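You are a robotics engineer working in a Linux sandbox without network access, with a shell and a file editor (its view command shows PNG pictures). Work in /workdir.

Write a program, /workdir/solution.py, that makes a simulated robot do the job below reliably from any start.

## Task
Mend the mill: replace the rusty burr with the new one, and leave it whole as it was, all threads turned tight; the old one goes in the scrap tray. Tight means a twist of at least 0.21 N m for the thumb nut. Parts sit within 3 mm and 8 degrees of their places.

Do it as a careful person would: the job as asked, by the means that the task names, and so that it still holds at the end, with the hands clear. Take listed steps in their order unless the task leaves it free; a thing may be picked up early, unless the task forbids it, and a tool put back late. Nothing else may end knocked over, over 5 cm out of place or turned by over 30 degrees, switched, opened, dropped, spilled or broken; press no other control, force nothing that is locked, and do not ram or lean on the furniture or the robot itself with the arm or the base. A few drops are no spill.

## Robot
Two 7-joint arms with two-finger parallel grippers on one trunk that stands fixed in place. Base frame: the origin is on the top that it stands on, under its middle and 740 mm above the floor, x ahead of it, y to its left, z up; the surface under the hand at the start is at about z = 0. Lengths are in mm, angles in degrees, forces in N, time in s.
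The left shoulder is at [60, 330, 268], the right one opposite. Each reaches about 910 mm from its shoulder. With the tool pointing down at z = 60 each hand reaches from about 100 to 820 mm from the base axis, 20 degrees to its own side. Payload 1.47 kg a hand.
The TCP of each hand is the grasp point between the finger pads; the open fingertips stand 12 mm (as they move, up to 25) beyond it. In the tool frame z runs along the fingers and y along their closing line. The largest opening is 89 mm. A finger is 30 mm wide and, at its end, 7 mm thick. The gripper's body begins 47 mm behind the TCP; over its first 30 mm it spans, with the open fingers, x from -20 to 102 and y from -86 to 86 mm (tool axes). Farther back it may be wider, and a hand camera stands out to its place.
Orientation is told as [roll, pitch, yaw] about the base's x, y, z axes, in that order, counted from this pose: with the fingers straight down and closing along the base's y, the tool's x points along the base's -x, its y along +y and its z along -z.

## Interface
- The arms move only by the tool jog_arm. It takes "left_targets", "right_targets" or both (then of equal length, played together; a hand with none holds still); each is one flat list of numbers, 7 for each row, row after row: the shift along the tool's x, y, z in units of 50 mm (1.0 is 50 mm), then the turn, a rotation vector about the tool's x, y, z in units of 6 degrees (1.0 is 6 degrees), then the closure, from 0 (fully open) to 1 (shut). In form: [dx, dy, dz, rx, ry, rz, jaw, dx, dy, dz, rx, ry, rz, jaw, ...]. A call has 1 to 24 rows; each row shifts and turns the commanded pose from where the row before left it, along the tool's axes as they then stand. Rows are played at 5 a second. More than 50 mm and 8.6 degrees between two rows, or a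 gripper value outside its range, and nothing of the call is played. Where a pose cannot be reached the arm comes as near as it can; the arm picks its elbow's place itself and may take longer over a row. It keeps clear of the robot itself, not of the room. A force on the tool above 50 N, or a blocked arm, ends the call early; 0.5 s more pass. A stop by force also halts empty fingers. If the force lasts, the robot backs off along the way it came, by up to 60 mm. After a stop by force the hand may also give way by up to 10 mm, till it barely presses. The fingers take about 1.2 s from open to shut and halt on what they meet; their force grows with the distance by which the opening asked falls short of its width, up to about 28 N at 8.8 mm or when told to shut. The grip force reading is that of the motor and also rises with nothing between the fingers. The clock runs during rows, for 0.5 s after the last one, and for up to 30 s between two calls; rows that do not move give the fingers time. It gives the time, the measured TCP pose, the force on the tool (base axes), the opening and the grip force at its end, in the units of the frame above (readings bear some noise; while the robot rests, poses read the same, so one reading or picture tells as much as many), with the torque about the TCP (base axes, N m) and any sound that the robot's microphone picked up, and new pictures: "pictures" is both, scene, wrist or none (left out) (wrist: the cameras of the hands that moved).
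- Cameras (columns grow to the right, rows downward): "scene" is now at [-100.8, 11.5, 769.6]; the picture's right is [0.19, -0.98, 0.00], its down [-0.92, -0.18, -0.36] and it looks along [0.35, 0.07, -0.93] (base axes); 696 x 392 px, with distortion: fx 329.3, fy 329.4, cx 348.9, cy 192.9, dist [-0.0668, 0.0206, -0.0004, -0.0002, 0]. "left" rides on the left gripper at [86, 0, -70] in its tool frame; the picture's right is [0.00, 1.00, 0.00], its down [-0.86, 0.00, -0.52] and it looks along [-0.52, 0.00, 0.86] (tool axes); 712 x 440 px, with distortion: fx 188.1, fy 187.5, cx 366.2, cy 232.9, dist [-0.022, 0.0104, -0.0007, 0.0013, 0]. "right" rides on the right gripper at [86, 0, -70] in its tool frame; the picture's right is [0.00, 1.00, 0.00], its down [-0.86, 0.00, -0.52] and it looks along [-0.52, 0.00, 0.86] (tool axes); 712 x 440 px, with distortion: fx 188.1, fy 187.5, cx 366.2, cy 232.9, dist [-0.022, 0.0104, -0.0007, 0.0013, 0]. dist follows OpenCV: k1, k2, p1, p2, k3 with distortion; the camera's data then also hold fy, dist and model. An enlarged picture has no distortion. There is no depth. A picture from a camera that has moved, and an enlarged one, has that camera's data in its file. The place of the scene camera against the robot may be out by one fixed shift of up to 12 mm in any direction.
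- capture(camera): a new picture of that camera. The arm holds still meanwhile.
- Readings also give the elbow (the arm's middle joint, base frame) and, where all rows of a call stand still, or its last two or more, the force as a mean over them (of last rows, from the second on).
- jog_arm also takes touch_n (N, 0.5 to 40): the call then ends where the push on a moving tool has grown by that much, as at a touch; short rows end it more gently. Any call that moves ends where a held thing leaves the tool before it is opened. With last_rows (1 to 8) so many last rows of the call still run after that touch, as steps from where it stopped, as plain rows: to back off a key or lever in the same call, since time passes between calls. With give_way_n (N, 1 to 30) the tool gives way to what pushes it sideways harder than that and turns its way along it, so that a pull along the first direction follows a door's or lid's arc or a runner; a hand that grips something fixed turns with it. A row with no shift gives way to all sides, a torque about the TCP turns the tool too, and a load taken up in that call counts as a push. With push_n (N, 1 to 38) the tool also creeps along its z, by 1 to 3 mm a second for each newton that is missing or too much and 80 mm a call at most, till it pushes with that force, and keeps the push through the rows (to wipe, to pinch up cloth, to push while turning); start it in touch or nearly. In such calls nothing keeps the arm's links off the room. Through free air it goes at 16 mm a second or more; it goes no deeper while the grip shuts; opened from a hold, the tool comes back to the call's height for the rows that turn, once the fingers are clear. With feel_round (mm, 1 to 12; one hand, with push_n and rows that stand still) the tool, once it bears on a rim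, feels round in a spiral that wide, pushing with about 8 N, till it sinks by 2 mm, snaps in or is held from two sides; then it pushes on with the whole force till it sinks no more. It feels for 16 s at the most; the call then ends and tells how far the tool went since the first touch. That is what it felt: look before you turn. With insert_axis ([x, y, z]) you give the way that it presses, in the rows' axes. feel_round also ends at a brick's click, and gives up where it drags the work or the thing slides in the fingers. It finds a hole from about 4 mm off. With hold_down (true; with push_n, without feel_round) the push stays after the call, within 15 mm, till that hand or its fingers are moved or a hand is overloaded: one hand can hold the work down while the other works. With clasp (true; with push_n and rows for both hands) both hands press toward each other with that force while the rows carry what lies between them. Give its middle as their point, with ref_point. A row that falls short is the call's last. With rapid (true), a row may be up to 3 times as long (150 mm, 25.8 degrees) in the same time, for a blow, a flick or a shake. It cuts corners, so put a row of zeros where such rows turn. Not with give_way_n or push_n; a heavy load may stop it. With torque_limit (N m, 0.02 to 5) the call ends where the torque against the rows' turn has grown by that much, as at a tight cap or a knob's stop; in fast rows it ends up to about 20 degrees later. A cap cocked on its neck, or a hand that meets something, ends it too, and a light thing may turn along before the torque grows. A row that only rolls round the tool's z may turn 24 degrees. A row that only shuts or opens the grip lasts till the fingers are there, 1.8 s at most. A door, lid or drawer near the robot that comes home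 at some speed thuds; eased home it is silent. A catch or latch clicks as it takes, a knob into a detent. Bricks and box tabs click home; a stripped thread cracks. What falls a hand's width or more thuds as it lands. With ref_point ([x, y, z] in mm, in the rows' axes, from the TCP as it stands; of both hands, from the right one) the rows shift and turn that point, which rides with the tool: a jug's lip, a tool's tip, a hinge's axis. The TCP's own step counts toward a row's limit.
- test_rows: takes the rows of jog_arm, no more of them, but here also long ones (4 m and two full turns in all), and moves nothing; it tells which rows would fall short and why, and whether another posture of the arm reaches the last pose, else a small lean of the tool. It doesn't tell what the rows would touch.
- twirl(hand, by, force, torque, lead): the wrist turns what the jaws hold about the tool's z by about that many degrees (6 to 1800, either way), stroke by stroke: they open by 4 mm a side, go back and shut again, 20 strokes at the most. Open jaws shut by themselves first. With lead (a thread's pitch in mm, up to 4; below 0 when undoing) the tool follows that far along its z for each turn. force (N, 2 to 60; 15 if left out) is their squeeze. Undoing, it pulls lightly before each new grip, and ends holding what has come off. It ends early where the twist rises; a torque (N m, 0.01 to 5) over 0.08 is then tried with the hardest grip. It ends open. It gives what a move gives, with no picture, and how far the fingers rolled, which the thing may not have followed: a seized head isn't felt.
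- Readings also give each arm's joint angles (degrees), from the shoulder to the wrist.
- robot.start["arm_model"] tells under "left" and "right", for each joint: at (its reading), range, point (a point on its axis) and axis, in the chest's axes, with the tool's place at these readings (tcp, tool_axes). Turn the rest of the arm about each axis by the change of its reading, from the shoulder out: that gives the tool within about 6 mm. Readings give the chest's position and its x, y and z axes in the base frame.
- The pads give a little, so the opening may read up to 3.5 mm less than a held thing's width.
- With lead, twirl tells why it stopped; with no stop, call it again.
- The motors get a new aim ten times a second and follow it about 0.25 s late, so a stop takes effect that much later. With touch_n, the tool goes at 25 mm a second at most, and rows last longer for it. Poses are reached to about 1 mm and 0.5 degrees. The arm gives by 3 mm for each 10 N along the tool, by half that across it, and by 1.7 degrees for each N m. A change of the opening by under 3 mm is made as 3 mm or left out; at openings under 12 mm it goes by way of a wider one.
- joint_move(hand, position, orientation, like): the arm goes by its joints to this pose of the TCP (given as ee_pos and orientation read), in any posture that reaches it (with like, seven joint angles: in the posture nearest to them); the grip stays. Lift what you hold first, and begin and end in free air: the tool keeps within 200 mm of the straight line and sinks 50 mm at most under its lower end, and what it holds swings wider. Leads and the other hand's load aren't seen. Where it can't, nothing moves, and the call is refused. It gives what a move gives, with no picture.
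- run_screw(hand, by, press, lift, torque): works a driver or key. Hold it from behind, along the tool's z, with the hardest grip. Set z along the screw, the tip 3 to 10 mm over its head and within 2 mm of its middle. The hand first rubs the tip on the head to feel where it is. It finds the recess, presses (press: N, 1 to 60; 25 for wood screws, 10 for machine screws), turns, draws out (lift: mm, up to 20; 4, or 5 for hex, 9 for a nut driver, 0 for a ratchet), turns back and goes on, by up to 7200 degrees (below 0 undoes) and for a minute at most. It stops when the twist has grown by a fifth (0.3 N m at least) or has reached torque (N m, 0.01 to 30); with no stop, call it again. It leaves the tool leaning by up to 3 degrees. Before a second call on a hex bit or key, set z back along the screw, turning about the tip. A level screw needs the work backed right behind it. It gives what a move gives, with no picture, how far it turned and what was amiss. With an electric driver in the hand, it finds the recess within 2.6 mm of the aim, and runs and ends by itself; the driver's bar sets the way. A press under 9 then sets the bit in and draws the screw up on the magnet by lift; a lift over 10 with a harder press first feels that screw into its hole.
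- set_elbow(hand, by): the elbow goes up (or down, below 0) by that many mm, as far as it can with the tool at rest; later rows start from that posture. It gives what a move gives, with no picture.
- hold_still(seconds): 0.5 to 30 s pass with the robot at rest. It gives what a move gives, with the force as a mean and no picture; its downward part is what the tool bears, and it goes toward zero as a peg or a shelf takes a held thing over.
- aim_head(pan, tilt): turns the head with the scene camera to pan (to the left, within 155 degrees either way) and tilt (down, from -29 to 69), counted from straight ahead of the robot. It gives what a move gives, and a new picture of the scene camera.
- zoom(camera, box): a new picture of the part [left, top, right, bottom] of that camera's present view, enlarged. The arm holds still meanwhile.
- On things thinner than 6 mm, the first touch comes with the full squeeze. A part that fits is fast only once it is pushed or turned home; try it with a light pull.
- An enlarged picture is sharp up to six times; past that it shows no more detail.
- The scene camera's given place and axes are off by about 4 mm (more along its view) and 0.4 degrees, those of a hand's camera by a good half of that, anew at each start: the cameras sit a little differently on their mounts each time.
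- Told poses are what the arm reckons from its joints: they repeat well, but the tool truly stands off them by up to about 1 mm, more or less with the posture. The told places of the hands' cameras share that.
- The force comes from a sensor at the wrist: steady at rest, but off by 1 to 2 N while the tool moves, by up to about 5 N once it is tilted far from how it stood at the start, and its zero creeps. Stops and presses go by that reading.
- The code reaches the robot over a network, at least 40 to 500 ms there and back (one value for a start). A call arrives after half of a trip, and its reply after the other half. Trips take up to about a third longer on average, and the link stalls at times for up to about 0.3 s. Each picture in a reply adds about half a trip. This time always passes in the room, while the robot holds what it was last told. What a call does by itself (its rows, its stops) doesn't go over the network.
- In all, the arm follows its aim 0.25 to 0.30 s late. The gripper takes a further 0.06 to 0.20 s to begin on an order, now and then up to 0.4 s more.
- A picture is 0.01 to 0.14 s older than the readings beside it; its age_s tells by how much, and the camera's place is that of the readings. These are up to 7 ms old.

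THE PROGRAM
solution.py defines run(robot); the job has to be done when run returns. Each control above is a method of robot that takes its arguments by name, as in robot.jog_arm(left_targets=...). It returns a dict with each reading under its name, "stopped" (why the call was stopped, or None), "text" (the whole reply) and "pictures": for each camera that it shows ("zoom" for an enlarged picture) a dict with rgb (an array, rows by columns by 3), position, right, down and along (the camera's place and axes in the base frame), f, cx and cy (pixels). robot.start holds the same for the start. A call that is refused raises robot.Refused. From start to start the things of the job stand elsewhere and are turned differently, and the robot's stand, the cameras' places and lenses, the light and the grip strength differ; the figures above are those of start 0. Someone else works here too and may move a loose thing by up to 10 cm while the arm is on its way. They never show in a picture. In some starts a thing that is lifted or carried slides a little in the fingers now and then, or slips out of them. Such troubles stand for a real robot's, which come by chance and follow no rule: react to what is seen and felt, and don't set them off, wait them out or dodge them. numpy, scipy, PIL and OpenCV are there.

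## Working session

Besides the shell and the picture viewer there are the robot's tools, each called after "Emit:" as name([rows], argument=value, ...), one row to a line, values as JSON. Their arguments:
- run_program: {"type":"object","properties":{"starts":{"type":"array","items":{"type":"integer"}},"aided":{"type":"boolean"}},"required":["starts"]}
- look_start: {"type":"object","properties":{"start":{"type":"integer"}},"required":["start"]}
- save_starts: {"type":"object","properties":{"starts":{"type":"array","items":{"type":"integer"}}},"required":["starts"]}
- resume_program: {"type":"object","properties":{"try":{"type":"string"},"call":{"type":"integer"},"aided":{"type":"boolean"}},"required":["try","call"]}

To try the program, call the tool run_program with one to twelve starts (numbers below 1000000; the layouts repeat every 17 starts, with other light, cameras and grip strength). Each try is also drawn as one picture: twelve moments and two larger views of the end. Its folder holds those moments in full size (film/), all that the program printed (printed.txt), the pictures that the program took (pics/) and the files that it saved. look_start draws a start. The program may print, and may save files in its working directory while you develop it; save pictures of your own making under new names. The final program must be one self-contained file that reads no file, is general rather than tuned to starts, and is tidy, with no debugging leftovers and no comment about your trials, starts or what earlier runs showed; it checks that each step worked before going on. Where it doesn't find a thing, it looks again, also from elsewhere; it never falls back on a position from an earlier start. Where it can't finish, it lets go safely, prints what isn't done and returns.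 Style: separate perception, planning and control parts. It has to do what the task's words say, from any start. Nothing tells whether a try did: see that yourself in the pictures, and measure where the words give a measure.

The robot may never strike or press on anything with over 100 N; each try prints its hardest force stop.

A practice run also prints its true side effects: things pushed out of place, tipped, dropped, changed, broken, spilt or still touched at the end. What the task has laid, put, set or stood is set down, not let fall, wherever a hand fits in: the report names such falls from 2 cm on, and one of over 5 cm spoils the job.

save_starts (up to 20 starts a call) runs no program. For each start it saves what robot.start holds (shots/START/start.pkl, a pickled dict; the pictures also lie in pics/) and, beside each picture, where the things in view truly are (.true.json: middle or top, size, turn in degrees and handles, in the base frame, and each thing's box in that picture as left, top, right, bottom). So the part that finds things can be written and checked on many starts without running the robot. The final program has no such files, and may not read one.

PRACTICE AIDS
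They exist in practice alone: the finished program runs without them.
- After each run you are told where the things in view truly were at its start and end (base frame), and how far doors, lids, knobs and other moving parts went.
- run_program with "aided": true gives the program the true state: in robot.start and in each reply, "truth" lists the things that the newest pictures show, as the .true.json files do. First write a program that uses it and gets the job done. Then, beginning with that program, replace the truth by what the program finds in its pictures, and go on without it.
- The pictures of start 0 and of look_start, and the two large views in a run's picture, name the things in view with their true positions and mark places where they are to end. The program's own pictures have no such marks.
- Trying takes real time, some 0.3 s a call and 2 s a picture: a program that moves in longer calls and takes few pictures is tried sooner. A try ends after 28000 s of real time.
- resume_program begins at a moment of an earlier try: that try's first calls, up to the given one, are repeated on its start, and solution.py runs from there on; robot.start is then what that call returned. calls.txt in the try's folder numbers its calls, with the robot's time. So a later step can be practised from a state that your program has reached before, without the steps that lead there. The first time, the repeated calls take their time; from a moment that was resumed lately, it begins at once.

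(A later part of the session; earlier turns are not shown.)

```bash
cd /workdir; cat src/d_planning.py src/e_control.py
```

```text
# ----------------------------------------------------------------------------------------------------
# Planning. A stance is a pose of a hand: x, y and z of the TCP, and yaw. The fingers point straight
# down, unless a pitch follows.
# ----------------------------------------------------------------------------------------------------

FINGER_REACH = 25       # fingertips beyond the TCP, near a grip
FINGER_PLAY = 14        # the hand opens this much wider than a part
LOOSE_HEIGHT = 55       # higher than any loose part on the table
OVER_MILL = 175         # the TCP's height where the fingertips clear the whole mill
HIGH = 390
TWIST_LIMIT = 150
TILTS = (-12, 66)       # the hand's pitch as it takes a fallen part, and as it stands it up
CRANK_LEAD = 1.5        # the crank is seated this far anticlockwise, as the nut drags it back
POLE = np.array([[0, 0, 50, 800], [48, 0, 28, 800]], float)     # the robot's trunk, as upright discs


class Reach:
    """The geometry of one arm. In polar terms a stance is azimuth, radius and the twist of the wrist."""

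    def __init__(self, model, chest):
        self.model, self.chest = model, np.asarray(chest, float)
        self.shoulder = (self.chest + model["point"][0])[:2]

    def tool_pose(self, joints):
        points = np.array([*self.model["point"], self.model["tcp"]], float)
        axes, frame = np.array(self.model["axis"], float), np.array(self.model["tool_axes"], float)
        for i, change in enumerate(np.radians(np.subtract(joints, self.model["at"]))):
            turn = Rotation.from_rotvec(axes[i] * change / np.linalg.norm(axes[i])).as_matrix().T
            points[i + 1:] = (points[i + 1:] - points[i]) @ turn + points[i]
            axes[i + 1:] = axes[i + 1:] @ turn
            frame = frame @ turn
        return self.chest + points[-1], frame.T

    def polar(self, stances):
        stances = np.asarray(stances, float)
        x, y = np.moveaxis(stances[..., :2] - self.shoulder, -1, 0)
        azimuth = np.degrees(np.arctan2(y, x))
        return np.stack([azimuth, np.hypot(x, y), wrap(stances[..., 3] - azimuth - 180)], -1)

    def stances(self, polar, z):
        azimuth, radius, twist = np.moveaxis(np.asarray(polar, float), -1, 0)
        x, y = radius * unit(azimuth)
        return np.stack([x + self.shoulder[0], y + self.shoulder[1], z + 0 * x, azimuth + 180 + twist], -1)

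    def posture(self, stance):
        """Joint angles for a stance, with the whole arm in one upright plane."""
        azimuth, _, twist = self.polar(stance)
        sense = np.sign(self.model["axis"][0][2])

        def joints(bends):
            return [sense * azimuth, bends[0], 0, bends[1], 0, bends[2], -sense * twist]

        def misses(bends):
            position, axes = self.tool_pose(joints(bends))
            return np.hstack([position - stance[:3], 100 * (axes - tool_axes(stance[3])).ravel()])

        return np.array(joints(least_squares(misses, [0, 90, 90]).x))

    def high_stance(self, place, twist=0.0):
        """A stance above everything on the table, as near to a place as the arm gets up there."""
        azimuth, radius, _ = self.polar([*place[:2], 0, 0])
        return self.stances([azimuth, np.clip(radius, 270, 430), twist], HIGH)

    def margin(self, places, nearest=170, farthest=705):
        """How far places lie inside the ring that the hand reaches."""
        radius = np.linalg.norm(np.asarray(places)[..., :2] - self.shoulder, axis=-1)
        return np.minimum(radius - nearest, farthest - radius)


@dataclass(eq=False)
class Part:
    kind: Kind
    foot: np.ndarray
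    yaw: float
    place: str                  # "mill" (on its seat), "spindle" (short of it), "table", "tray", "hand" or "lost"
    lie: Lie = None             # how it lies, if it has fallen over; foot and yaw are then the lie's
    askew: bool = False         # it may sit badly in the fingers, and wants a new grip
    mill_turn: float = 0.0      # the grip's turn with which it came off the mill
    grip_turn: float = 0.0      # the hand's yaw counted from the part's
    grip_width: float = 0.0
    grip_offset: np.ndarray = field(default_factory=lambda: np.zeros(3))    # the foot from the TCP, tool axes

    @property
    def loose(self):
        return self.place in ("table", "tray")

    @property
    def shape(self):
        return self.lie or self.kind

    def update(self, sighting):
        self.foot, self.lie = sighting.foot, sighting.lie
        if self.shape.period:
            self.yaw += wrap(sighting.yaw - self.yaw, self.shape.period)

    def discs(self):
        return [(*(self.foot[:2] + x * unit(self.yaw)), radius, self.foot[2] + top) for x, radius, top in self.shape.discs]

    def hold(self, turn):
        """The stance and the width for gripping a fallen part, with the hand turned from it by a multiple of 90."""
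        x, y, width = self.lie.holds[round(turn / 90) % 2]
        return np.array([*(self.foot + turned(self.yaw) @ (x, y, FINGER_REACH + 2)), self.yaw + turn]), width

    def grip_stance(self, yaw):
        return np.array([*self.foot[:2], self.foot[2] + self.kind.tips + FINGER_REACH, yaw])

    def held_stance(self, foot, yaw):
        """The stance in which the hand holds this part with its foot at a place."""
        return np.array([*(foot - tool_axes(yaw) @ self.grip_offset), yaw])


def hand_discs(width, held=None):
    """Upright discs that cover the hand and its load: x and y in the frame of its yaw, radius, bottom from the TCP."""
    half = (width + FINGER_PLAY) / 2
    discs = [(0, 0, 48, 47), (-45, 0, 36, 47), (-78, 0, 32, 47)]
    for side in (-1, 1):
        discs += [(0, side * (half + 3), 17, -FINGER_REACH), (0, side * (half + 22), 20, 0), (0, side * 54, 32, 47)]
    if held:
        bottom = -held.grip_offset[2]
        discs += [(*(x * unit(-held.grip_turn)), radius, bottom - 0.2 * x) for x, radius, _ in held.shape.discs]
    return np.array(discs, float)


def leaning_discs(lie, side):
    """The same for a hand that leans over with a fallen part, and for the wrist behind it, which bends to one side."""
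    x, y, _ = lie.holds[1]
    return np.array([(0, 0, 45, -FINGER_REACH), (x, y, lie.radius - abs(y), -FINGER_REACH), (55, -52, 36, -10),
                     (55, 52, 36, -10), (110, 0, 50, -5), (200, 0, 50, 30), (225, 70 * side, 55, 30)])


class Bench:
    """What is known of the table: the mill, the tray, the parts, and where something else stands."""

    def __init__(self):
        self.mill = self.tray = None
        self.parts = {}
        self.avoided = []
        self.open_space = np.zeros(TABLE.shape)

    def build_mill(self):
        for kind in (OLD_BURR, BUSH, HOPPER, COLLAR, CRANK, NUT):
            self.parts[kind] = Part(kind, at_height(self.mill.foot, kind.seat), self.mill.yaw, "mill")

    def held(self):
        return next((part for part in self.parts.values() if part.place == "hand"), None)

    def seat_yaw(self, kind):
        return self.mill.yaw + CRANK_LEAD * (kind is CRANK)

    def in_tray(self, places, margin=0.0):
        local = (np.asarray(places)[..., :2] - self.tray.foot[:2]) @ turned(self.tray.yaw)[:2, :2]
        return np.all(np.abs(local) < np.divide(TRAY_SIZE, 2) + margin, axis=-1)

    def has_room_at(self, place, part):
        """Tells whether a part can lie at a place, or something else is known to be there."""
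        x, y, radius, _ = self.obstacles(apart_from=part).T
        return TABLE.lookup(self.open_space, place) > -20 and np.all(np.hypot(x - place[0], y - place[1]) > 0.8 * radius)

    def obstacles(self, apart_from=None):
        """Upright discs that cover all known things: x, y, radius and top."""
        discs = [(*self.mill.foot[:2], MILL_RADIUS, 50), (*self.mill.foot[:2], 8, STUD_TOP)]
        discs += [(x, y, 7, TRAY_HEIGHT) for x, y, _ in self.tray.place(TRAY_RIM)[0][::4]]
        for part in self.parts.values():
            if part is not apart_from and part.place not in ("hand", "lost"):
                discs += part.discs()
        return np.array([*POLE, *discs, *self.avoided])

    def chart(self, views):
        """Takes all that is neither bare table nor a known thing as tall, and notes each cell's distance from it."""
        cells = TABLE.points(0)[..., :2]
        bare = np.any([bare_table(view) for view in views], axis=0) | self.in_tray(cells)
        for x, y, radius, _ in self.obstacles()[len(POLE):]:
            bare |= np.linalg.norm(cells - (x, y), axis=-1) < radius + 22
        tall = ndimage.binary_opening(~bare, np.ones((7, 7)))
        self.open_space = TABLE.step * (ndimage.distance_transform_edt(~tall) - ndimage.distance_transform_edt(tall))

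    def clearance(self, stances, discs, apart_from=None):
        """The least gap between the hand's discs and anything that stands up to them, for each stance."""
        stances = np.asarray(stances, float)
        cos, sin = unit(stances[..., 3:])
        x = stances[..., :1] + cos * discs[:, 0] - sin * discs[:, 1]
        y = stances[..., 1:2] + sin * discs[:, 0] + cos * discs[:, 1]
        gaps = TABLE.lookup(self.open_space, np.stack([x, y], -1)) - discs[:, 2]
        for ox, oy, radius, top in self.obstacles(apart_from):
            gap = np.hypot(x - ox, y - oy) - radius - discs[:, 2]
            gaps = np.where(stances[..., 2:3] + discs[:, 3] < top + 6, np.minimum(gaps, gap), gaps)
        return gaps.min(-1)

    def safe_height(self):
        """The height above which fingertips and loads pass over the mill."""
        return max(STUD_TOP, *self.obstacles()[len(POLE):, 3]) + 12


def ease(bench, reach, stances, discs, apart_from=None):
    """Rates stances by the room round the hand and the twist of the wrist."""
    twist = np.abs(reach.polar(stances)[..., 2])
    room = np.minimum(bench.clearance(stances, discs, apart_from), 45)
    return np.where(twist < TWIST_LIMIT, room - 0.04 * twist - 0.5 * np.maximum(twist - 120, 0), -np.inf)


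def best_first(stances, scores, count=12):
    return [stances[i] for i in np.argsort(-scores)[:count] if np.isfinite(scores[i])]


def viewing_stances(bench, reach, place, twist, aside):
    """Ways to hold the hand over a place, so far aside that the camera is nearer to it, best first.

    They have room, lie within reach, and come near to a wanted twist.
    """
    twists = np.arange(-135, 136, 15)
    yaws = reach.polar([*place[:2], 0, 0])[0] + 180 + twists
    polar = reach.polar([(*(place[:2] + aside * unit(yaw)), 0, yaw) for yaw in yaws])
    polar[:, 1] = np.clip(polar[:, 1], 150, 665)
    stances = reach.stances(polar, bench.safe_height() + FINGER_REACH)
    return best_first(stances, ease(bench, reach, stances, hand_discs(NUT.width)) - 0.1 * np.abs(twists - twist), len(twists))


def grip_stances(bench, reach, part):
    """Ways to take a part, best first. The way in which it came off the mill is sure to put it back."""
    turns = np.arange(0, 360, 180 if part.kind.period >= 180 else 30)
    stances = np.array([part.grip_stance(part.yaw + part.mill_turn + turn) for turn in turns])
    if part.loose:
        scores = ease(bench, reach, stances, hand_discs(part.kind.width), part)
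        scores[0] += 25 * (part.kind is not NEW_BURR)
    else:
        scores = ease(bench, reach, stances + (0, 0, LOOSE_HEIGHT, 0), hand_discs(part.kind.width), part)
    return best_first(stances, scores)


def holding_stances(bench, reach, part):
    """Ways to take a fallen part as it lies, best first. Only with the hand not turned from it can it be stood up."""
    holds = [part.hold(turn) for turn in (0, 90, 180, 270)]
    scores = np.array([ease(bench, reach, stance, hand_discs(width), part) for stance, width in holds])
    scores[0] += 60 * (scores[0] > 0)
    return best_first([stance for stance, _ in holds], scores)


def seating_stances(bench, reach, part):
    """Ways to hold a part on its seat in the mill, best first: as it came off, else turned so that it looks the same."""
    turns = part.grip_turn + np.arange(0, 360, part.kind.period or 30)
    seat = at_height(bench.mill.foot, part.kind.seat)
    stances = np.array([part.held_stance(seat, bench.seat_yaw(part.kind) + turn) for turn in turns])
    scores = ease(bench, reach, stances + (0, 0, 2 * LOOSE_HEIGHT, 0), hand_discs(part.kind.width))
    return best_first(stances, scores + 60 * (np.abs(wrap(turns - part.mill_turn)) < 15) * (part.kind is not NEW_BURR))


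def free_spots(bench, reaches, twists):
    """Places on the table that are in easy reach of these arms, each with the yaws of these twists of the first arm."""
    spots = Grid((120, -600), (600, 600), 20).points(0).reshape(-1, 3)
    spots = spots[np.all([reach.margin(spots, 220, 620) > 0 for reach in reaches], axis=0) & ~bench.in_tray(spots)]
    azimuths = reaches[0].polar(np.hstack([spots, spots[:, :1]]))[:, 0]
    return [(spot, azimuth + 180 + twist) for spot, azimuth in zip(spots, azimuths) for twist in twists]


def parking_stances(bench, reach, part, start, taker):
    """Free spots on the table for a held part, best first. They lie near the mill, and suit the next grip too."""
    stances = np.array([part.held_stance(*spot) for spot in free_spots(bench, (reach, taker), np.arange(-120, 121, 30))])
    discs = hand_discs(part.kind.width, part)
    next_grips = stances + (0, 0, 0, (0 if part.lie else part.mill_turn) - part.grip_turn)
    fit = (bench.clearance(stances, discs) > 12) & (ease(bench, taker, next_grips, hand_discs(part.kind.width)) > 5)
    twisting = np.abs(reach.polar(stances)[:, 2] - reach.polar(start)[2])
    way = np.linalg.norm(stances[:, :2] - bench.mill.foot[:2], axis=1) + 0.4 * twisting
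    return best_first(stances, np.where(fit, ease(bench, reach, stances, discs) - 0.08 * way, -np.inf), 30)[::3]


def leaning_stances(bench, reach, part, start):
    """Places to stand a fallen part up, best first. The hand leans over sideways, which keeps the wrist off the table."""
    spots = free_spots(bench, (reach,), (-135, -115, -95, -75, 75, 95, 115, 135))
    stances = np.array([(*spot[:2], FINGER_REACH, yaw) for spot, yaw in spots])
    twists = reach.polar(stances)[:, 2]
    room = np.where(twists < 0, *(bench.clearance(stances, leaning_discs(part.lie, side)) for side in (1, -1)))
    room = np.minimum(room, bench.clearance(stances + (0, 0, bench.safe_height(), 0), hand_discs(part.grip_width)) + 30)
    room = np.minimum(room, reach.margin(stances[:, :2] + 225 * unit(stances[:, 3]).T, 240, 640))
    way = np.linalg.norm(stances[:, :2] - start[:2], axis=1) + np.abs(twists - reach.polar(start)[2])
    return best_first(stances, np.where(room > 0, np.minimum(room, 40) - 0.02 * way, -np.inf), 30)[::2]


def tray_stances(bench, reach, part):
    """Ways to stand a held part in the tray, best first."""
    axes = turned(bench.tray.yaw)
    spots = np.array([bench.tray.foot + axes @ (x, y, TRAY_FLOOR) for x in (-22, 0, 22) for y in (-8, 0, 8)])
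    stances = np.array([part.held_stance(spot, yaw) for spot in spots for yaw in range(0, 360, 30)])
    scores = ease(bench, reach, stances, hand_discs(part.kind.width)) + np.minimum(reach.margin(stances), 30)
    return best_first(stances, scores - 0.3 * np.linalg.norm(stances[:, :2] - bench.tray.foot[:2], axis=1))


def routes(bench, reach, start, goal, discs, count=2):
    """Paths round the shoulder, the roomiest short ones first. They keep the start's height where the arm can."""
    first, last = reach.polar(start), reach.polar(goal)
    share = np.linspace(0, 1, 21)[:, None]
    bulges = np.array([(azimuth, radius, twist) for azimuth in (0, -8, 8) for radius in (0, -50, 50, -110, 110, -180)
                       for twist in (0, -45, 45, -90, 90)])
    paths = first + share * (last - first) + np.sin(np.pi * share) * bulges[:, None]
    low = np.minimum([-np.inf, 200, -TWIST_LIMIT], np.minimum(first, last))
    high = np.maximum([np.inf, 630, TWIST_LIMIT], np.maximum(first, last))
    paths = np.clip(paths, low, high)
    ceiling = np.interp(paths[..., 1], (450, 620), (start[2], goal[2]))
    paths = reach.stances(paths, np.maximum(ceiling, goal[2]))
    steps = np.linalg.norm(np.diff(paths, axis=1) * (1, 1, 1, 3.5), axis=2)
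    squeeze = np.maximum(20 - bench.clearance(paths, discs), 0)
    costs = np.sum(steps * (1 + 0.02 * (squeeze[:, 1:] ** 2 + squeeze[:, :-1] ** 2)), axis=1)
    order = np.argsort(costs)[:count]
    strides = np.clip(28 / (steps[order].max(1) + 1e-6), 1, 20).astype(int)
    return [path[:0:-stride][::-1] for path, stride in zip(paths[order], strides)]


def fitness(bench, reach, other):
    """Rates an arm as the worker: it has to reach the mill, clear of the other's shoulder, and should reach the rest."""
    at_mill = min(reach.margin(bench.mill.foot, 150, 665), distance(bench.mill.foot, other.shoulder) - 190)
    loose = [reach.margin(bench.parts[NEW_BURR].foot), reach.margin(bench.tray.foot) + 15]
    return 4 * min(at_mill, 0) + 0.2 * min(at_mill, 150) + np.clip(loose, -15, 30).sum()


# ----------------------------------------------------------------------------------------------------
# Control
# ----------------------------------------------------------------------------------------------------

FULL_OPENING = 88.8
ROWS_PER_CALL = 24
UPRIGHT = (-10, 0, 20, 0, 10, 0)    # joints 2 to 7


class Arm:
    """One arm with its gripper and camera. It keeps track of the commanded pose, to which the rows add."""

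    def __init__(self, robot, side):
        self.robot, self.side = robot, side
        self.reach = Reach(robot.start["arm_model"][side], robot.start["chest position"])
        self.read(robot.start)
        self.aim, self.aim_axes = self.position, self.axes
        self.jaw = float(np.clip(1 - self.opening / FULL_OPENING, 0, 1))
        self.lens = Camera(robot.start["pictures"][side])
        self.lens_offset, self.lens_turn = (self.lens.eye - self.position) @ self.axes, self.lens.axes @ self.axes
        self.upright = False

    def read(self, reply):
        self.position = np.array(reply[f"{self.side}_ee_pos"], float)
        self.axes = turned(*reply[f"{self.side}_orientation"][::-1]) @ FINGERS_DOWN
        self.force = np.array(reply[f"{self.side}_force"], float)
        self.opening = reply[f"{self.side}_gripper_width"]
        self.joints = np.array(reply[f"{self.side}_joint angles"], float)

    @property
    def yaw(self):
        return wrap(bearing(self.aim_axes[:, 1]) - 90)

    @property
    def stance(self):
        return np.array([*self.aim, self.yaw])

    def rows(self, stances, step, turn):
        """Rows that lead from the commanded pose through these stances."""
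        rows, position, axes = [], self.aim, self.aim_axes
        for stance in stances if np.ndim(stances[0]) else [stances]:
            goal, goal_axes = np.array(stance[:3]), tool_axes(*stance[3:])
            shift, spin = goal - position, Rotation.from_matrix(axes.T @ goal_axes).as_rotvec()
            count = int(np.ceil(max(np.linalg.norm(shift) / step, np.degrees(np.linalg.norm(spin)) / turn, 0.5)))
            for k in range(count):
                local = (axes @ Rotation.from_rotvec(spin * k / count).as_matrix()).T @ shift
                rows.append([*(local / count / 50), *(np.degrees(spin) / count / 6), self.jaw])
            position, axes = goal, goal_axes
        return rows

    def targets(self, rows):
        return {f"{self.side}_targets": [float(value) for row in rows for value in row]}

    def play(self, rows, **guards):
        """Plays rows, and tells whether one of the guards ended them."""
        guards = {name: limit for name, limit in guards.items() if limit}
        for first in range(0, len(rows), ROWS_PER_CALL):
            batch, before = rows[first:first + ROWS_PER_CALL], self.aim
            reply = self.robot.jog_arm(**self.targets(batch), **guards)
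            self.read(reply)
            for row in batch:
                self.aim = self.aim + self.aim_axes @ row[:3] * 50
                self.aim_axes = self.aim_axes @ Rotation.from_rotvec(np.radians(row[3:6]) * 6).as_matrix()
            short = "out of reach" in reply["text"]
            if reply["stopped"] or short or "push_n" in guards:
                self.aim, self.aim_axes = self.position, self.axes
            elif np.linalg.norm(self.aim - before) > 15:
                self.aim = (self.aim + self.position) / 2
            if short:
                raise Setback(f"the {self.side} arm fell short of its aim")
            if reply["stopped"]:
                if "asked" in reply["stopped"] or ("feel_round" in guards and "left the tool" not in reply["stopped"]):
                    return True
                raise Setback(reply["stopped"])
        return False

    def move(self, stances, step=40, turn=8, **guards):
        return self.play(self.rows(stances, step, turn), **guards)

    def can_move(self, stances):
        rows = self.rows(stances, np.inf, 170)
        return "fall short" not in self.robot.test_rows(**self.targets(rows))["text"]

    def to_height(self, z, step=30, **guards):
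        return self.move([*self.aim[:2], z, self.yaw], step, **guards)

    def roll(self, angle, sink=0.0, turn=24, **guards):
        """Turns clockwise, as seen from above, about the fingers' axis."""
        count = int(np.ceil(abs(angle) / turn))
        return self.play([[0, 0, sink / count / 50, 0, 0, angle / count / 6, self.jaw]] * count, **guards) if count else False

    def set_opening(self, width):
        jaw = float(np.clip(1 - width / FULL_OPENING, 0, 1))
        if jaw != self.jaw:
            self.jaw = jaw
            self.play([[0, 0, 0, 0, 0, 0, jaw]] * 2)

    def rest(self, seconds=1.0):
        self.read(self.robot.hold_still(seconds=seconds))
        self.aim, self.aim_axes = self.position, self.axes

    def feel_in(self, force):
        """Feels round on a rim till what the hand holds sinks in, and pushes that home."""
        self.play([[0, 0, 0, 0, 0, 0, self.jaw]] * 12, push_n=force, feel_round=3)

    def look(self, point=None, radius=None):
        """The whole picture of the hand's camera, or an enlarged one of a ball round a point.

        The camera's place is reckoned from the tool's, so that what it sees is true to the fingers.
        """
        self.read(self.robot.hold_still(seconds=0.5))
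        lens = self.lens
        lens.eye, lens.axes = self.position + self.axes @ self.lens_offset, self.lens_turn @ self.axes.T
        if point is None:
            view = View(self.robot.capture(camera=self.side)["pictures"][self.side])
        else:
            view = View(self.robot.zoom(camera=self.side, box=lens.box_round(point, radius))["pictures"]["zoom"])
        view.eye, view.axes = lens.eye, lens.axes
        return view

    def swing(self, joints, splits=3):
        """Goes by the joints to a posture; where the way is refused, in two halves."""
        position, axes = self.reach.tool_pose(joints)
        orientation = Rotation.from_matrix(axes @ FINGERS_DOWN).as_euler("xyz", degrees=True)
        try:
            reply = self.robot.joint_move(hand=self.side, position=position.tolist(), orientation=orientation.tolist(),
                                          like=joints.tolist())
        except self.robot.Refused as refusal:
            if not splits:
                raise Setback(str(refusal))
            self.swing((self.joints + joints) / 2, splits - 1)
            return self.swing(joints, splits - 1)
        self.read(reply)
        self.aim, self.aim_axes = self.position, self.axes
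        if reply["stopped"]:
            raise Setback(reply["stopped"])

    def rise(self):
        if self.aim[2] < OVER_MILL:
            self.to_height(OVER_MILL)

    def withdraw(self):
        """Up and away from everything on the table."""
        if not self.upright:
            self.rise()
            high = self.reach.high_stance(self.aim)
            high[2:] = max(high[2], self.aim[2]), self.yaw
            if self.can_move([high]):
                self.move(high)

    def stand_upright(self, facing=None):
        """Out of the way of the head camera and the other arm. The shoulder leaves most room where it faces."""
        if self.upright and (facing is None or distance(facing, self.reach.shoulder) > 330):
            return
        self.withdraw()
        joints = np.array([self.reach.posture(self.reach.high_stance(self.aim if facing is None else facing))[0], *UPRIGHT])
        if np.abs(joints - self.joints).max() > 12:
            self.swing(joints)
        self.upright = True

    def go_high(self, place):
        """From anywhere to a stance high over a place."""
        self.withdraw()
        self.swing(self.reach.posture(self.reach.high_stance(place)))
        self.upright = False
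```

```bash
cd /workdir; cat src/f_job.py
```

```text
# ----------------------------------------------------------------------------------------------------
# The job
# ----------------------------------------------------------------------------------------------------

ATTEMPTS = 8
TILES = [(x, y, 20) for x in (270, 480) for y in (230, -230)] + [(270, 0, 20), (250, 480, 20), (250, -480, 20)]
NUT_FREE = NUT.seat + THREAD_TURNS * THREAD_PITCH      # height of the nut's foot where its thread takes
NUT_OPENING = 38
TIGHT = 0.3             # well over the twist that is asked for
HARDEST_TWIST = 0.5


class Repair:
    def __init__(self, robot):
        self.robot = robot
        self.arms = [Arm(robot, side) for side in HANDS]
        self.arm = self.worker = self.arms[0]       # the arm in use, and the one that works on the mill
        self.balks = Counter()                      # how often an arm has found no way to a thing
        self.bench = Bench()
        self.views = [View(picture) for picture in robot.start["pictures"].values()]    # of the whole table
        self.stroke = None                          # the yaws between which the worker can turn over the nut
        self.steps = [("find the mill, the tray and the new burr", self.survey), ("measure the mill", self.measure_mill)]
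        for kind in (NUT, CRANK, COLLAR, HOPPER, BUSH):
            self.steps.append((f"take off the {kind.name}", partial(self.bring, kind, "table")))
        self.steps.append(("put the rusty burr in the tray", partial(self.bring, OLD_BURR, "tray")))
        for kind in (NEW_BURR, BUSH, HOPPER, COLLAR, CRANK):
            self.steps.append((f"put on the {kind.name}", partial(self.bring, kind, "mill")))
        self.steps += [("screw the thumb nut tight", self.fasten), ("check the tray", self.check_tray)]

    # Looking --------------------------------------------------------------------------------------

    def overviews(self):
        """Ever more enlarged pictures of the table: from the head, then from each hand at several places."""
        for arm in self.arms:
            arm.stand_upright()
        whole = View(self.robot.aim_head(pan=0, tilt=69)["pictures"]["scene"])
        yield whole
        for tile in TILES:
            yield View(self.robot.zoom(camera="scene", box=whole.box_round(tile, 185))["pictures"]["zoom"])
        for arm in self.arms:
            for tile in TILES:
                if arm.reach.margin(tile, 120, 560) > 0:
                    self.use(arm, tile)
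                    arm.go_high(tile)
                    yield arm.look(tile, 185)

    def survey(self):
        """Finds the mill, the tray and the new burr, and charts the table."""
        bench, burr = self.bench, None
        bench.mill = bench.tray = None
        for count, view in enumerate(self.overviews(), 1):
            self.views.append(view)
            if view.dist is None:
                bench.mill = better(bench.mill, find_mill(view, *view.extent()))
                bench.tray = better(bench.tray, find_tray(view, *view.extent()))
                burr = better(burr, find_part(view, NEW_BURR, *view.extent()))
            if count >= 3 and bench.mill and bench.tray and burr:
                note("survey", count, bench.mill.foot, bench.tray.foot, burr.foot)
                bench.parts[NEW_BURR] = Part(NEW_BURR, burr.foot, 0.0, "table")
                bench.avoided = [(*bench.mill.foot[:2], 105, 142)]
                return bench.chart(self.views)
        raise Setback("not all things are to be seen")

    def measure_mill(self):
        """Chooses the worker, and measures the spindle's place, the crank's heading and the camera's place on the hand."""
        bench = self.bench
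        arm = self.worker = max(self.arms, key=lambda arm: fitness(bench, arm.reach, self.other(arm).reach)
                                - 300 * self.balks[arm.side, NUT])
        self.use(arm, bench.mill.foot)
        arm.go_high(bench.mill.foot)
        self.views.append(arm.look())
        bench.chart(self.views)
        self.go_over_mill()
        mill = find_mill(arm.look(at_height(bench.mill.foot, 100), 120), bench.mill.foot, 50)
        if not mill:
            self.survey()
            raise Setback("the mill is not where it was seen")
        bench.mill = mill
        self.go_over_mill()
        self.stroke = self.free_stroke()
        views = self.sight_spindle(100, 0, lambda view: find_mill(view, mill.foot, 12))
        heading = crank_heading(views, mill.foot)
        if heading is None:
            raise Setback("the crank is not to be seen")
        mill.yaw, bench.avoided = heading, []
        bench.build_mill()
        bench.chart(self.views)
        self.reach_for(arm, bench.parts[NUT])
        self.sight_spindle(45, NUT.seat, lambda view: find_part(view, NUT, at_height(mill.foot, NUT.seat), 6))
        bench.build_mill()

    def sight_spindle(self, radius, height, find):
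        """Looks from all over the stroke at a thing on the spindle, and corrects the spindle's and the camera's place."""
        arm, mill, looks = self.worker, self.bench.mill, []
        for yaw in np.linspace(*self.stroke, 5):
            self.turn_to(yaw)
            view = arm.look(at_height(mill.foot, 112), radius)
            found = find(view)
            if found:
                looks.append((view, found.foot - (0, 0, height), arm.axes))
        if len(looks) < 3:
            raise Setback("the mill is not seen from enough sides")
        views, places, frames = zip(*looks)
        axis, shift, miss = calibrate(places, frames)
        note("mill", arm.side, axis, shift, miss, len(looks), self.stroke)
        if miss > 0.8:
            raise Setback("the looks at the mill do not agree")
        mill.foot, arm.lens_offset = axis, arm.lens_offset + shift
        for view, axes in zip(views, frames):
            view.eye = view.eye + axes @ shift
        return views

    def spot(self, view, part, centre, span, fallen=False):
        """Looks for a loose part in a picture, on the table or on the tray's floor, and notes its place.

        It has to stand upright, unless it may have fallen.
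        """
        bench = self.bench
        found = find_part(view, part.kind, at_height(centre, 0), span)
        if found and bench.in_tray(found.foot):
            found = find_part(view, part.kind, at_height(found.foot, TRAY_FLOOR), 12) or found
        if found and distance(found.foot, bench.mill.foot) < 45:
            found = None
        if fallen and not found:
            found = better(*(sighting for sighting in find_fallen(view, part.kind, at_height(centre, 0), span)
                             if bench.has_room_at(sighting.foot, part)))
        note("spot", part.kind.name, found and (found.foot, found.foot - part.foot, found.yaw, found.support, found.lie and LIES[part.kind].index(found.lie)))
        if found:
            part.update(found)
            part.place = "tray" if bench.in_tray(found.foot) else "table"
        return bool(found)

    def spot_on_spindle(self, part):
        kind, axis = part.kind, self.bench.mill.foot
        view = self.arm.look(at_height(axis, 95), 90)
        found = find_on_spindle(view, kind, axis, part.yaw, np.arange(kind.seat, STUD_TOP, 3))
        note("on spindle", kind.name, found)
        if found:
            part.update(found)
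            part.place = "spindle"
        return bool(found)

    def search(self, part):
        """Looks for a part that is not where it was: round that place from several sides, then all over the table."""
        arm, bench, kind = self.arm, self.bench, part.kind
        for twist in (0, 90, -90):
            self.go_over(arm, part.foot, kind, twist)
            if distance(part.foot, bench.mill.foot) < 20 and self.spot_on_spindle(part):
                return
            if self.spot(arm.look(at_height(part.foot, 20), 150), part, part.foot, 140, fallen=True):
                return
        for view in self.overviews():
            if view.dist is None and self.spot(view, part, *view.extent(), fallen=True):
                return
        raise Setback(f"the {kind.name} is nowhere to be seen")

    def look_between_fingers(self, part):
        kind = part.kind
        view = self.arm.look(part.foot + (0, 0, kind.top / 2), 75 if kind in (HOPPER, CRANK) else 40)
        found = find_part(view, kind, part.foot, 6, part.yaw)
        note("between", kind.name, found and (self.arm.axes.T @ (found.foot - part.foot), found.yaw - part.yaw, found.support))
        if found:
            part.update(found)
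        return bool(found)

    def look_at_tray(self):
        """Finds the tray anew from above, and tells whether it is still where it was."""
        bench = self.bench
        before = bench.tray.foot
        tray = find_tray(self.arm.look(before, 170), before, 130)
        note("tray", tray and (tray.foot, tray.support))
        if not tray:
            raise Setback("the tray is not to be seen")
        bench.tray = tray
        return distance(tray.foot, before) < 30

    # Moving about ---------------------------------------------------------------------------------

    def other(self, arm):
        return self.arms[1 - self.arms.index(arm)]

    def use(self, arm, place):
        self.other(arm).stand_upright(facing=place)
        self.arm = arm

    def arm_for(self, place, kind):
        """The worker, unless the other arm gets to a place better."""
        return max(self.arms, key=lambda arm: min(arm.reach.margin(place), 0) + 5 * (arm is self.worker)
                   - 50 * self.balks[arm.side, kind])

    def travel(self, arm, goals, kind):
        """Takes the hand over the first of these stances that it can reach, and returns that."""
        held = self.bench.held()
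        discs = hand_discs(kind.width, held)
        height = self.bench.safe_height() + (held.grip_offset[2] if held else FINGER_REACH)
        for goal in goals:
            self.use(arm, goal)
            if arm.upright:
                arm.go_high(goal)
            if arm.aim[2] < height - 3:
                arm.to_height(height)
            if not held:
                arm.set_opening(kind.width + FINGER_PLAY)
            over = np.array([*goal[:2], height, goal[3]])
            for path in routes(self.bench, arm.reach, arm.stance, over, discs):
                if arm.can_move([*path, [*goal[:2], min(goal[2], height), goal[3]]]):
                    arm.move(path, step=28 if held else 40)
                    if arm.aim[2] > height + 3:
                        arm.move(over)
                    return goal
        self.balks[arm.side, kind] += 1
        raise Setback(f"the {arm.side} hand finds no way to its place for the {kind.name}")

    def go_over(self, arm, place, kind, twist=0, aside=45):
        self.travel(arm, viewing_stances(self.bench, arm.reach, place, twist, aside), kind)

    def go_over_mill(self):
        self.go_over(self.worker, self.bench.mill.foot, NUT, aside=0)

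    def turn_to(self, yaw):
        """Rolls the working hand to a yaw within its stroke."""
        middle = np.mean(self.stroke)
        self.worker.roll(wrap(self.worker.yaw - middle) - wrap(yaw - middle))

    def free_stroke(self):
        """The least and greatest yaw to which the hand can roll from here, both at this height and down at the nut."""
        arm = self.worker
        twist, ends = arm.reach.polar(arm.stance)[2], []
        for sense in (-1, 1):
            for turn in np.arange(125 - sense * twist, -1, -20):
                sweep = np.array([arm.stance + (0, 0, 0, sense * t) for t in np.linspace(0, turn, 9)])
                low = sweep[::-1] + (0, 0, NUT.seat + NUT.tips + FINGER_REACH - arm.aim[2], 0)
                if self.bench.clearance(sweep, hand_discs(NUT.width)[:3]).min() > -10 and arm.can_move([*sweep, *low]):
                    break
            ends.append(arm.yaw + sense * max(turn, 0))
        if ends[1] - ends[0] < 60:
            self.balks[arm.side, NUT] += 1
            raise Setback(f"the {arm.side} hand has no room to turn over the mill")
        return ends[0], ends[0] + (ends[1] - ends[0]) // 30 * 30

    # Handling -------------------------------------------------------------------------------------

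    def bring(self, kind, place):
        """Takes a part from wherever it is to the table, the tray or its seat in the mill."""
        part = self.bench.parts[kind]
        for _ in range(20):
            if part.place == "lost":
                self.search(part)
            elif part.lie:
                self.stand_up(part)
            elif part.place == place:
                return
            elif part.place == "mill" and kind is NUT:
                self.unscrew(part)
            elif part.place != "hand":
                self.pick_up(part)
            elif place == "mill" and self.arm is self.worker and not part.askew:
                self.seat(part)
            elif place == "tray" and self.arm is self.arm_for(self.bench.tray.foot, kind):
                self.scrap(part)
            else:
                self.park(part, self.arm_for(self.bench.tray.foot, kind) if place == "tray" else self.worker)
        raise Setback(f"the {kind.name} does not get to its place")

    def grip(self, part, width=None):
        part.grip_width = width or part.kind.width
        self.arm.set_opening(0)
        if abs(self.arm.opening - part.grip_width) > 2 + bool(part.lie):
            raise Setback(f"the fingers did not meet the {part.kind.name}")

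    def reach_for(self, arm, part):
        """Brings the open fingers round a part. A loose one is looked for again from above."""
        kind, bench = part.kind, self.bench
        stance = self.travel(arm, grip_stances(bench, arm.reach, part), kind)
        for _ in range(3 * part.loose):
            expected = part.foot
            if not self.spot(arm.look(part.foot + (0, 0, 20), 140), part, part.foot, 125):
                part.place = "lost"
                raise Setback(f"the {kind.name} is not where it was")
            stance = self.travel(arm, grip_stances(bench, arm.reach, part), kind)
            if distance(expected, part.foot) < 30:
                break
        clear = max(LOOSE_HEIGHT + FINGER_REACH, stance[2] + 20) if part.loose else STUD_TOP + 8 + FINGER_REACH
        if arm.move([*stance[:2], clear, stance[3]], touch_n=12 * part.loose) or arm.move(stance, step=5, touch_n=4):
            raise Setback(f"the fingers touched something over the {kind.name}")

    def pick_up(self, part):
        kind, bench = part.kind, self.bench
        arm = self.worker
        if part.loose:
            to_tray = kind is OLD_BURR and self.arm_for(bench.tray.foot, kind).reach.margin(part.foot) > 0
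            arm = self.arm_for(bench.tray.foot if to_tray else part.foot, kind)
        self.reach_for(arm, part)
        if part.loose and not (self.look_between_fingers(part) and distance(part.foot, arm.position) < 4):
            raise Setback(f"the {kind.name} is not between the fingers")
        self.grip(part)
        if part.loose:
            self.look_between_fingers(part)
        self.lift(part)

    def lift(self, part):
        arm, source = self.arm, part.place
        part.grip_offset = arm.axes.T @ (part.foot - arm.position)
        part.grip_turn = wrap(arm.yaw - part.yaw)
        if source == "mill":
            part.mill_turn = part.grip_turn
        on_spindle, part.place, part.askew = not part.loose, "hand", source == "spindle"
        note("lift", part.kind.name, part.grip_offset, part.grip_turn)
        if on_spindle:
            self.draw_off(part)

    def draw_off(self, part):
        """Lifts a held part clear of the spindle. Where it sticks, it is wriggled; failing that, left for a new grip."""
        arm = self.arm
        for turn in (4, -8, 4, 0):
            if not arm.to_height(STUD_TOP + 4 + part.grip_offset[2], step=5, touch_n=10):
                return
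            note("sticks", arm.position, arm.force)
            arm.to_height(arm.aim[2] - 3)
            arm.roll(turn, turn=2)
        arm.to_height(part.kind.seat + part.grip_offset[2] - 2, step=4, touch_n=6)
        self.release(part, "spindle", arm.position[2] - part.grip_offset[2])
        raise Setback(f"the {part.kind.name} sticks on the spindle")

    def release(self, part, place, z):
        arm = self.arm
        part.foot = at_height(arm.position + arm.axes @ part.grip_offset, z)
        if place in ("mill", "spindle"):
            part.foot = at_height(self.bench.mill.foot, z)
        part.yaw, part.place = arm.yaw - part.grip_turn, place
        arm.set_opening(part.grip_width + FINGER_PLAY)

    def set_down(self, part, stance, place):
        """Lowers a held part till it stands, and lets go."""
        arm, level = self.arm, TRAY_FLOOR * (place == "tray")
        force = 8 if part.kind is CRANK else 3
        touched = (arm.move(stance + (0, 0, LOOSE_HEIGHT + 20 * (part.kind is CRANK), 0))
                   or arm.move(stance + (0, 0, 6, 0), step=5, touch_n=force + 1)
                   or arm.move(stance - (0, 0, 6, 0), step=2, touch_n=force))
        note("set down", part.kind.name, stance, touched, arm.position[2] - stance[2])
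        if not touched or arm.position[2] > stance[2] + 10:
            self.bench.avoided.append((*stance[:2], 40, LOOSE_HEIGHT))
            raise Setback(f"the {part.kind.name} did not come to stand")
        self.release(part, place, level)

    def park(self, part, taker):
        arm = self.arm
        spots = parking_stances(self.bench, arm.reach, part, arm.stance, taker.reach)
        self.set_down(part, self.travel(arm, spots, part.kind), "table")

    def scrap(self, part):
        arm, bench = self.arm, self.bench
        for _ in range(4):
            self.go_over(arm, bench.tray.foot, part.kind)
            if self.look_at_tray():
                break
        self.set_down(part, self.travel(arm, tray_stances(bench, arm.reach, part), part.kind), "tray")

    def seat(self, part):
        """Puts a held part over the spindle and down on its seat; the nut, on the start of its thread."""
        arm, bench, kind = self.arm, self.bench, part.kind
        rest = NUT_FREE if kind is NUT else kind.seat
        part.askew = True       # so that a second try begins with a new grip
        stance = self.travel(arm, seating_stances(bench, arm.reach, part), kind) + (0, 0, rest - kind.seat, 0)
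        arm.move(stance + (0, 0, STUD_TOP + 3 - rest, 0), step=3)
        note("over", kind.name, (arm.position - stance[:3])[:2])
        touched = arm.move(stance + (0, 0, 7, 0), step=4, touch_n=8) or arm.move(stance - (0, 0, 4, 0), step=2, touch_n=6)
        note("seat", kind.name, touched, arm.position - stance[:3], arm.force)
        for _ in range(2):
            if touched and arm.position[2] > stance[2] + 1.5:
                arm.feel_in(force=8)
                note("felt", arm.position - stance[:3], arm.force)
        if not touched or arm.position[2] > stance[2] + 2:
            self.draw_off(part)
            raise Setback(f"the {kind.name} did not go down on its seat")
        self.release(part, "mill", rest)
        if kind in (HOPPER, COLLAR):
            self.align(part)

    def align(self, part):
        """Checks which way a part on its seat is turned, and turns it right if need be."""
        arm, kind = self.arm, part.kind
        for _ in range(3):
            view = arm.look(part.foot + (0, 0, kind.top), 75 if kind is HOPPER else 40)
            heading = seated_heading(view, kind, part.foot, part.yaw)
            error = 0 if heading is None else wrap(heading - self.bench.mill.yaw, kind.period)
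            note("align", kind.name, heading, error)
            if abs(error) < 3:
                return
            self.grip(part)
            arm.roll(error, turn=3)
            arm.set_opening(kind.width + FINGER_PLAY)

    def check_tray(self):
        """Makes sure that the rusty burr is still in the tray."""
        part = self.bench.parts[OLD_BURR]
        if part.place == "tray":
            arm = self.arm_for(part.foot, OLD_BURR)
            self.go_over(arm, part.foot, OLD_BURR)
            self.look_at_tray()
            if not self.spot(arm.look(part.foot + (0, 0, 20), 140), part, part.foot, 125):
                part.place = "lost"
        self.bring(OLD_BURR, "tray")

    # Fallen parts ---------------------------------------------------------------------------------

    def stand_up(self, part):
        """Does the next step in righting a fallen part. One that cannot be gripped for that is first laid elsewhere."""
        if part.place != "hand":
            arm = self.arm_for(part.foot, part.kind)
            self.go_over(arm, part.foot, part.kind)
            if not self.spot(arm.look(at_height(part.foot, 15), 110), part, part.foot, 60, fallen=True):
                part.place = "lost"
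            elif part.lie:
                self.take_fallen(part)
        elif part.lie.tipped and abs(part.grip_turn) < 45:
            self.tip(part)
        else:
            self.park(part, self.arm)

    def take_fallen(self, part):
        """Grips a part as it lies. The fingers may stop a little high, on what it lies against."""
        arm, bench = self.arm, self.bench
        if not part.lie.period:
            part.yaw = grip_stances(bench, arm.reach, part)[0][3]
        x, y, z, yaw = self.travel(arm, holding_stances(bench, arm.reach, part), part.kind)
        turn = wrap(yaw - part.yaw)
        pitch, width = TILTS[0] * (part.lie.tipped and abs(turn) < 45), part.hold(turn)[1]
        z += 0.15 * abs(pitch)
        above = [x, y, LOOSE_HEIGHT + FINGER_REACH, yaw, pitch]
        arm.set_opening(width + FINGER_PLAY)
        if arm.move(above, touch_n=12) or arm.move([x, y, z, yaw, pitch], step=5, touch_n=4):
            if arm.position[2] > z + 10:
                raise Setback(f"the fingers touched something over the {part.kind.name}")
            arm.move([x, y, arm.position[2] + 2, yaw, pitch])
        self.grip(part, width)
        self.lift(part)
        arm.move(above, step=10)

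    def tip(self, part):
        """Leans the hand over, which turns its part a quarter turn towards upright, and lets that settle on the table."""
        arm, bench = self.arm, self.bench
        x, y, z, yaw = self.travel(arm, leaning_stances(bench, arm.reach, part, arm.stance), part.kind)
        high, low, down = ([x, y, height, yaw, TILTS[1]] for height in (arm.aim[2], z + 40, z - 6))
        if not arm.can_move([high, down]):
            bench.avoided.append((*((x, y) + 110 * unit(yaw)), 10, LOOSE_HEIGHT))
            raise Setback(f"the {arm.side} hand cannot lean over here")
        arm.move(high, turn=4)
        note("leaning", arm.reach.polar([x, y, z, yaw]), arm.joints, arm.position, arm.opening)
        touched = arm.move(low, step=10, touch_n=12) or arm.move(down, step=3, touch_n=4)
        note("tipped", touched, arm.joints, arm.position, arm.force)
        if arm.position[2] > z + 35:
            bench.avoided.append((*((x, y) + 110 * unit(yaw)), 10, LOOSE_HEIGHT))
            raise Setback("the leaning hand touched something")
        self.release(part, "lost", 0)
        arm.move(high, step=15)
        arm.to_height(high[2])

    # The nut --------------------------------------------------------------------------------------

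    def twist_nut(self, start, angle, press=0.0, **how):
        """Grips the nut at a yaw and turns it clockwise, following its thread. Tells whether it came up tight."""
        arm, nut = self.worker, self.bench.parts[NUT]
        arm.set_opening(NUT_OPENING)
        self.turn_to(start)
        arm.move(nut.grip_stance(arm.yaw))
        self.grip(nut)
        sink = np.clip(angle / 360 * THREAD_PITCH, nut.foot[2] - NUT_FREE - 0.5, nut.foot[2] - NUT.seat)
        tight = arm.roll(angle, sink=sink + press, **how)
        done = wrap(start - arm.yaw - angle / 2) + angle / 2
        nut.foot[2] = np.clip(nut.foot[2] - done / 360 * THREAD_PITCH, NUT.seat, NUT_FREE)
        note("twist", done, tight, (nut.foot[2] - NUT.seat) * 360, arm.opening, arm.force)
        return tight

    def unscrew(self, nut):
        arm, (low, high) = self.worker, self.stroke
        self.reach_for(arm, nut)
        for _ in range(int(360 * (THREAD_TURNS + 4) / (high - low))):
            free = nut.foot[2] + (high - low - 60) / 360 * THREAD_PITCH >= NUT_FREE
            self.twist_nut(low, low - high)
            before = arm.position
            if free and not arm.to_height(arm.aim[2] + 4, step=1, touch_n=5):
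                nut.foot += arm.position - before
                return self.lift(nut)
        raise Setback("the thumb nut does not come off")

    def screw_down(self, nut):
        """Runs the nut down till the twist rises, then turns it as hard as the fingers hold."""
        low, high = self.stroke
        for _ in range(int(360 * (THREAD_TURNS + 3) / (high - low))):
            left = (nut.foot[2] - NUT.seat) / THREAD_PITCH * 360
            if self.twist_nut(high, high - low, press=0.5 * (nut.foot[2] == NUT_FREE),
                              turn=6 if left < high - low + 120 else 24, torque_limit=TIGHT):
                break
        else:
            raise Setback("the thumb nut does not come up tight")
        for _ in range(2):
            self.twist_nut((low + high) / 2 + 30, 60, turn=3, torque_limit=HARDEST_TWIST)
        self.worker.set_opening(NUT.width + FINGER_PLAY)

    def turn_crank(self):
        """Shuts the fingers on the crank's arm where that ought to lie."""
        arm, mill = self.worker, self.bench.mill
        heading = self.bench.seat_yaw(CRANK)
        stances = np.array([[*(mill.foot[:2] + 50 * unit(heading)), CRANK.seat - 3 + FINGER_REACH, heading + turn]
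                            for turn in (0, 180)])
        stance = self.travel(arm, sorted(stances, key=lambda stance: abs(arm.reach.polar(stance)[2])), NUT)
        if arm.move(stance, step=5, touch_n=4):
            raise Setback("the fingers touched something over the crank")
        arm.set_opening(0)
        arm.set_opening(NUT.width + FINGER_PLAY)

    def fasten(self):
        """Screws the nut on, and checks that it is down and that the crank points as it did."""
        arm, mill, nut = self.worker, self.bench.mill, self.bench.parts[NUT]
        if nut.place == "mill":
            self.reach_for(arm, nut)
        self.bring(NUT, "mill")
        self.screw_down(nut)
        self.go_over_mill()
        views = []
        for yaw in np.linspace(*self.stroke, 3):
            self.turn_to(yaw)
            views.append(arm.look(at_height(mill.foot, 108), 100))
        found = [find_on_spindle(view, NUT, mill.foot, 0, np.arange(NUT.seat, NUT_FREE + 1, 2)) for view in views]
        heading = crank_heading(views, mill.foot, mill.yaw)
        note("fastened", [f and (f.foot[2], f.support) for f in found], heading and heading - mill.yaw)
        if not any(found) or heading is None:
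            raise Setback("the thumb nut and the crank are not to be seen")
        nut.foot[2] = max(np.median([sighting.foot[2] for sighting in found if sighting]), NUT.seat)
        if nut.foot[2] > NUT.seat + 1.2:
            self.bring(NUT, "table")
            raise Setback("the thumb nut came up tight before it was down")
        if abs(heading - mill.yaw) > 2.5:
            nut.foot[2] = NUT.seat
            self.reach_for(arm, nut)
            self.twist_nut(self.stroke[0], -min(np.ptp(self.stroke), 150), turn=6)
            arm.set_opening(NUT.width + FINGER_PLAY)
            self.turn_crank()
            raise Setback("the crank had turned")

    # The whole ------------------------------------------------------------------------------------

    def recover(self):
        """After a setback: finds out whether the hand still holds its part, and takes the hand up into free air."""
        arm, part = self.arm, self.bench.held()
        arm.rest()
        if part and arm.opening < part.grip_width - 3.5:
            part.foot, part.place = arm.position + arm.axes @ part.grip_offset, "lost"
            note("lost", part.kind.name, part.foot)
        if not self.bench.held():
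            if arm.jaw == 1:
                arm.set_opening(arm.opening + FINGER_PLAY)
            arm.rise()

    def persist(self, step):
        """Does a step, trying again after each setback, and tells whether it was done."""
        for attempt in range(ATTEMPTS):
            try:
                if attempt:
                    self.recover()
                step()
                return True
            except Setback as setback:
                print("Setback:", setback)
        return False

    def clear_away(self):
        if self.bench.held():
            self.park(self.bench.held(), self.arm)
        self.arm.withdraw()

    def do(self):
        while self.steps and self.persist(self.steps[0][1]):
            self.steps.pop(0)
            checkpoint(self)
        self.persist(self.clear_away)
        print("Not done: " + "; ".join(name for name, _ in self.steps) if self.steps else "The mill is mended.")


def run(robot):
    Repair(robot).do()
```

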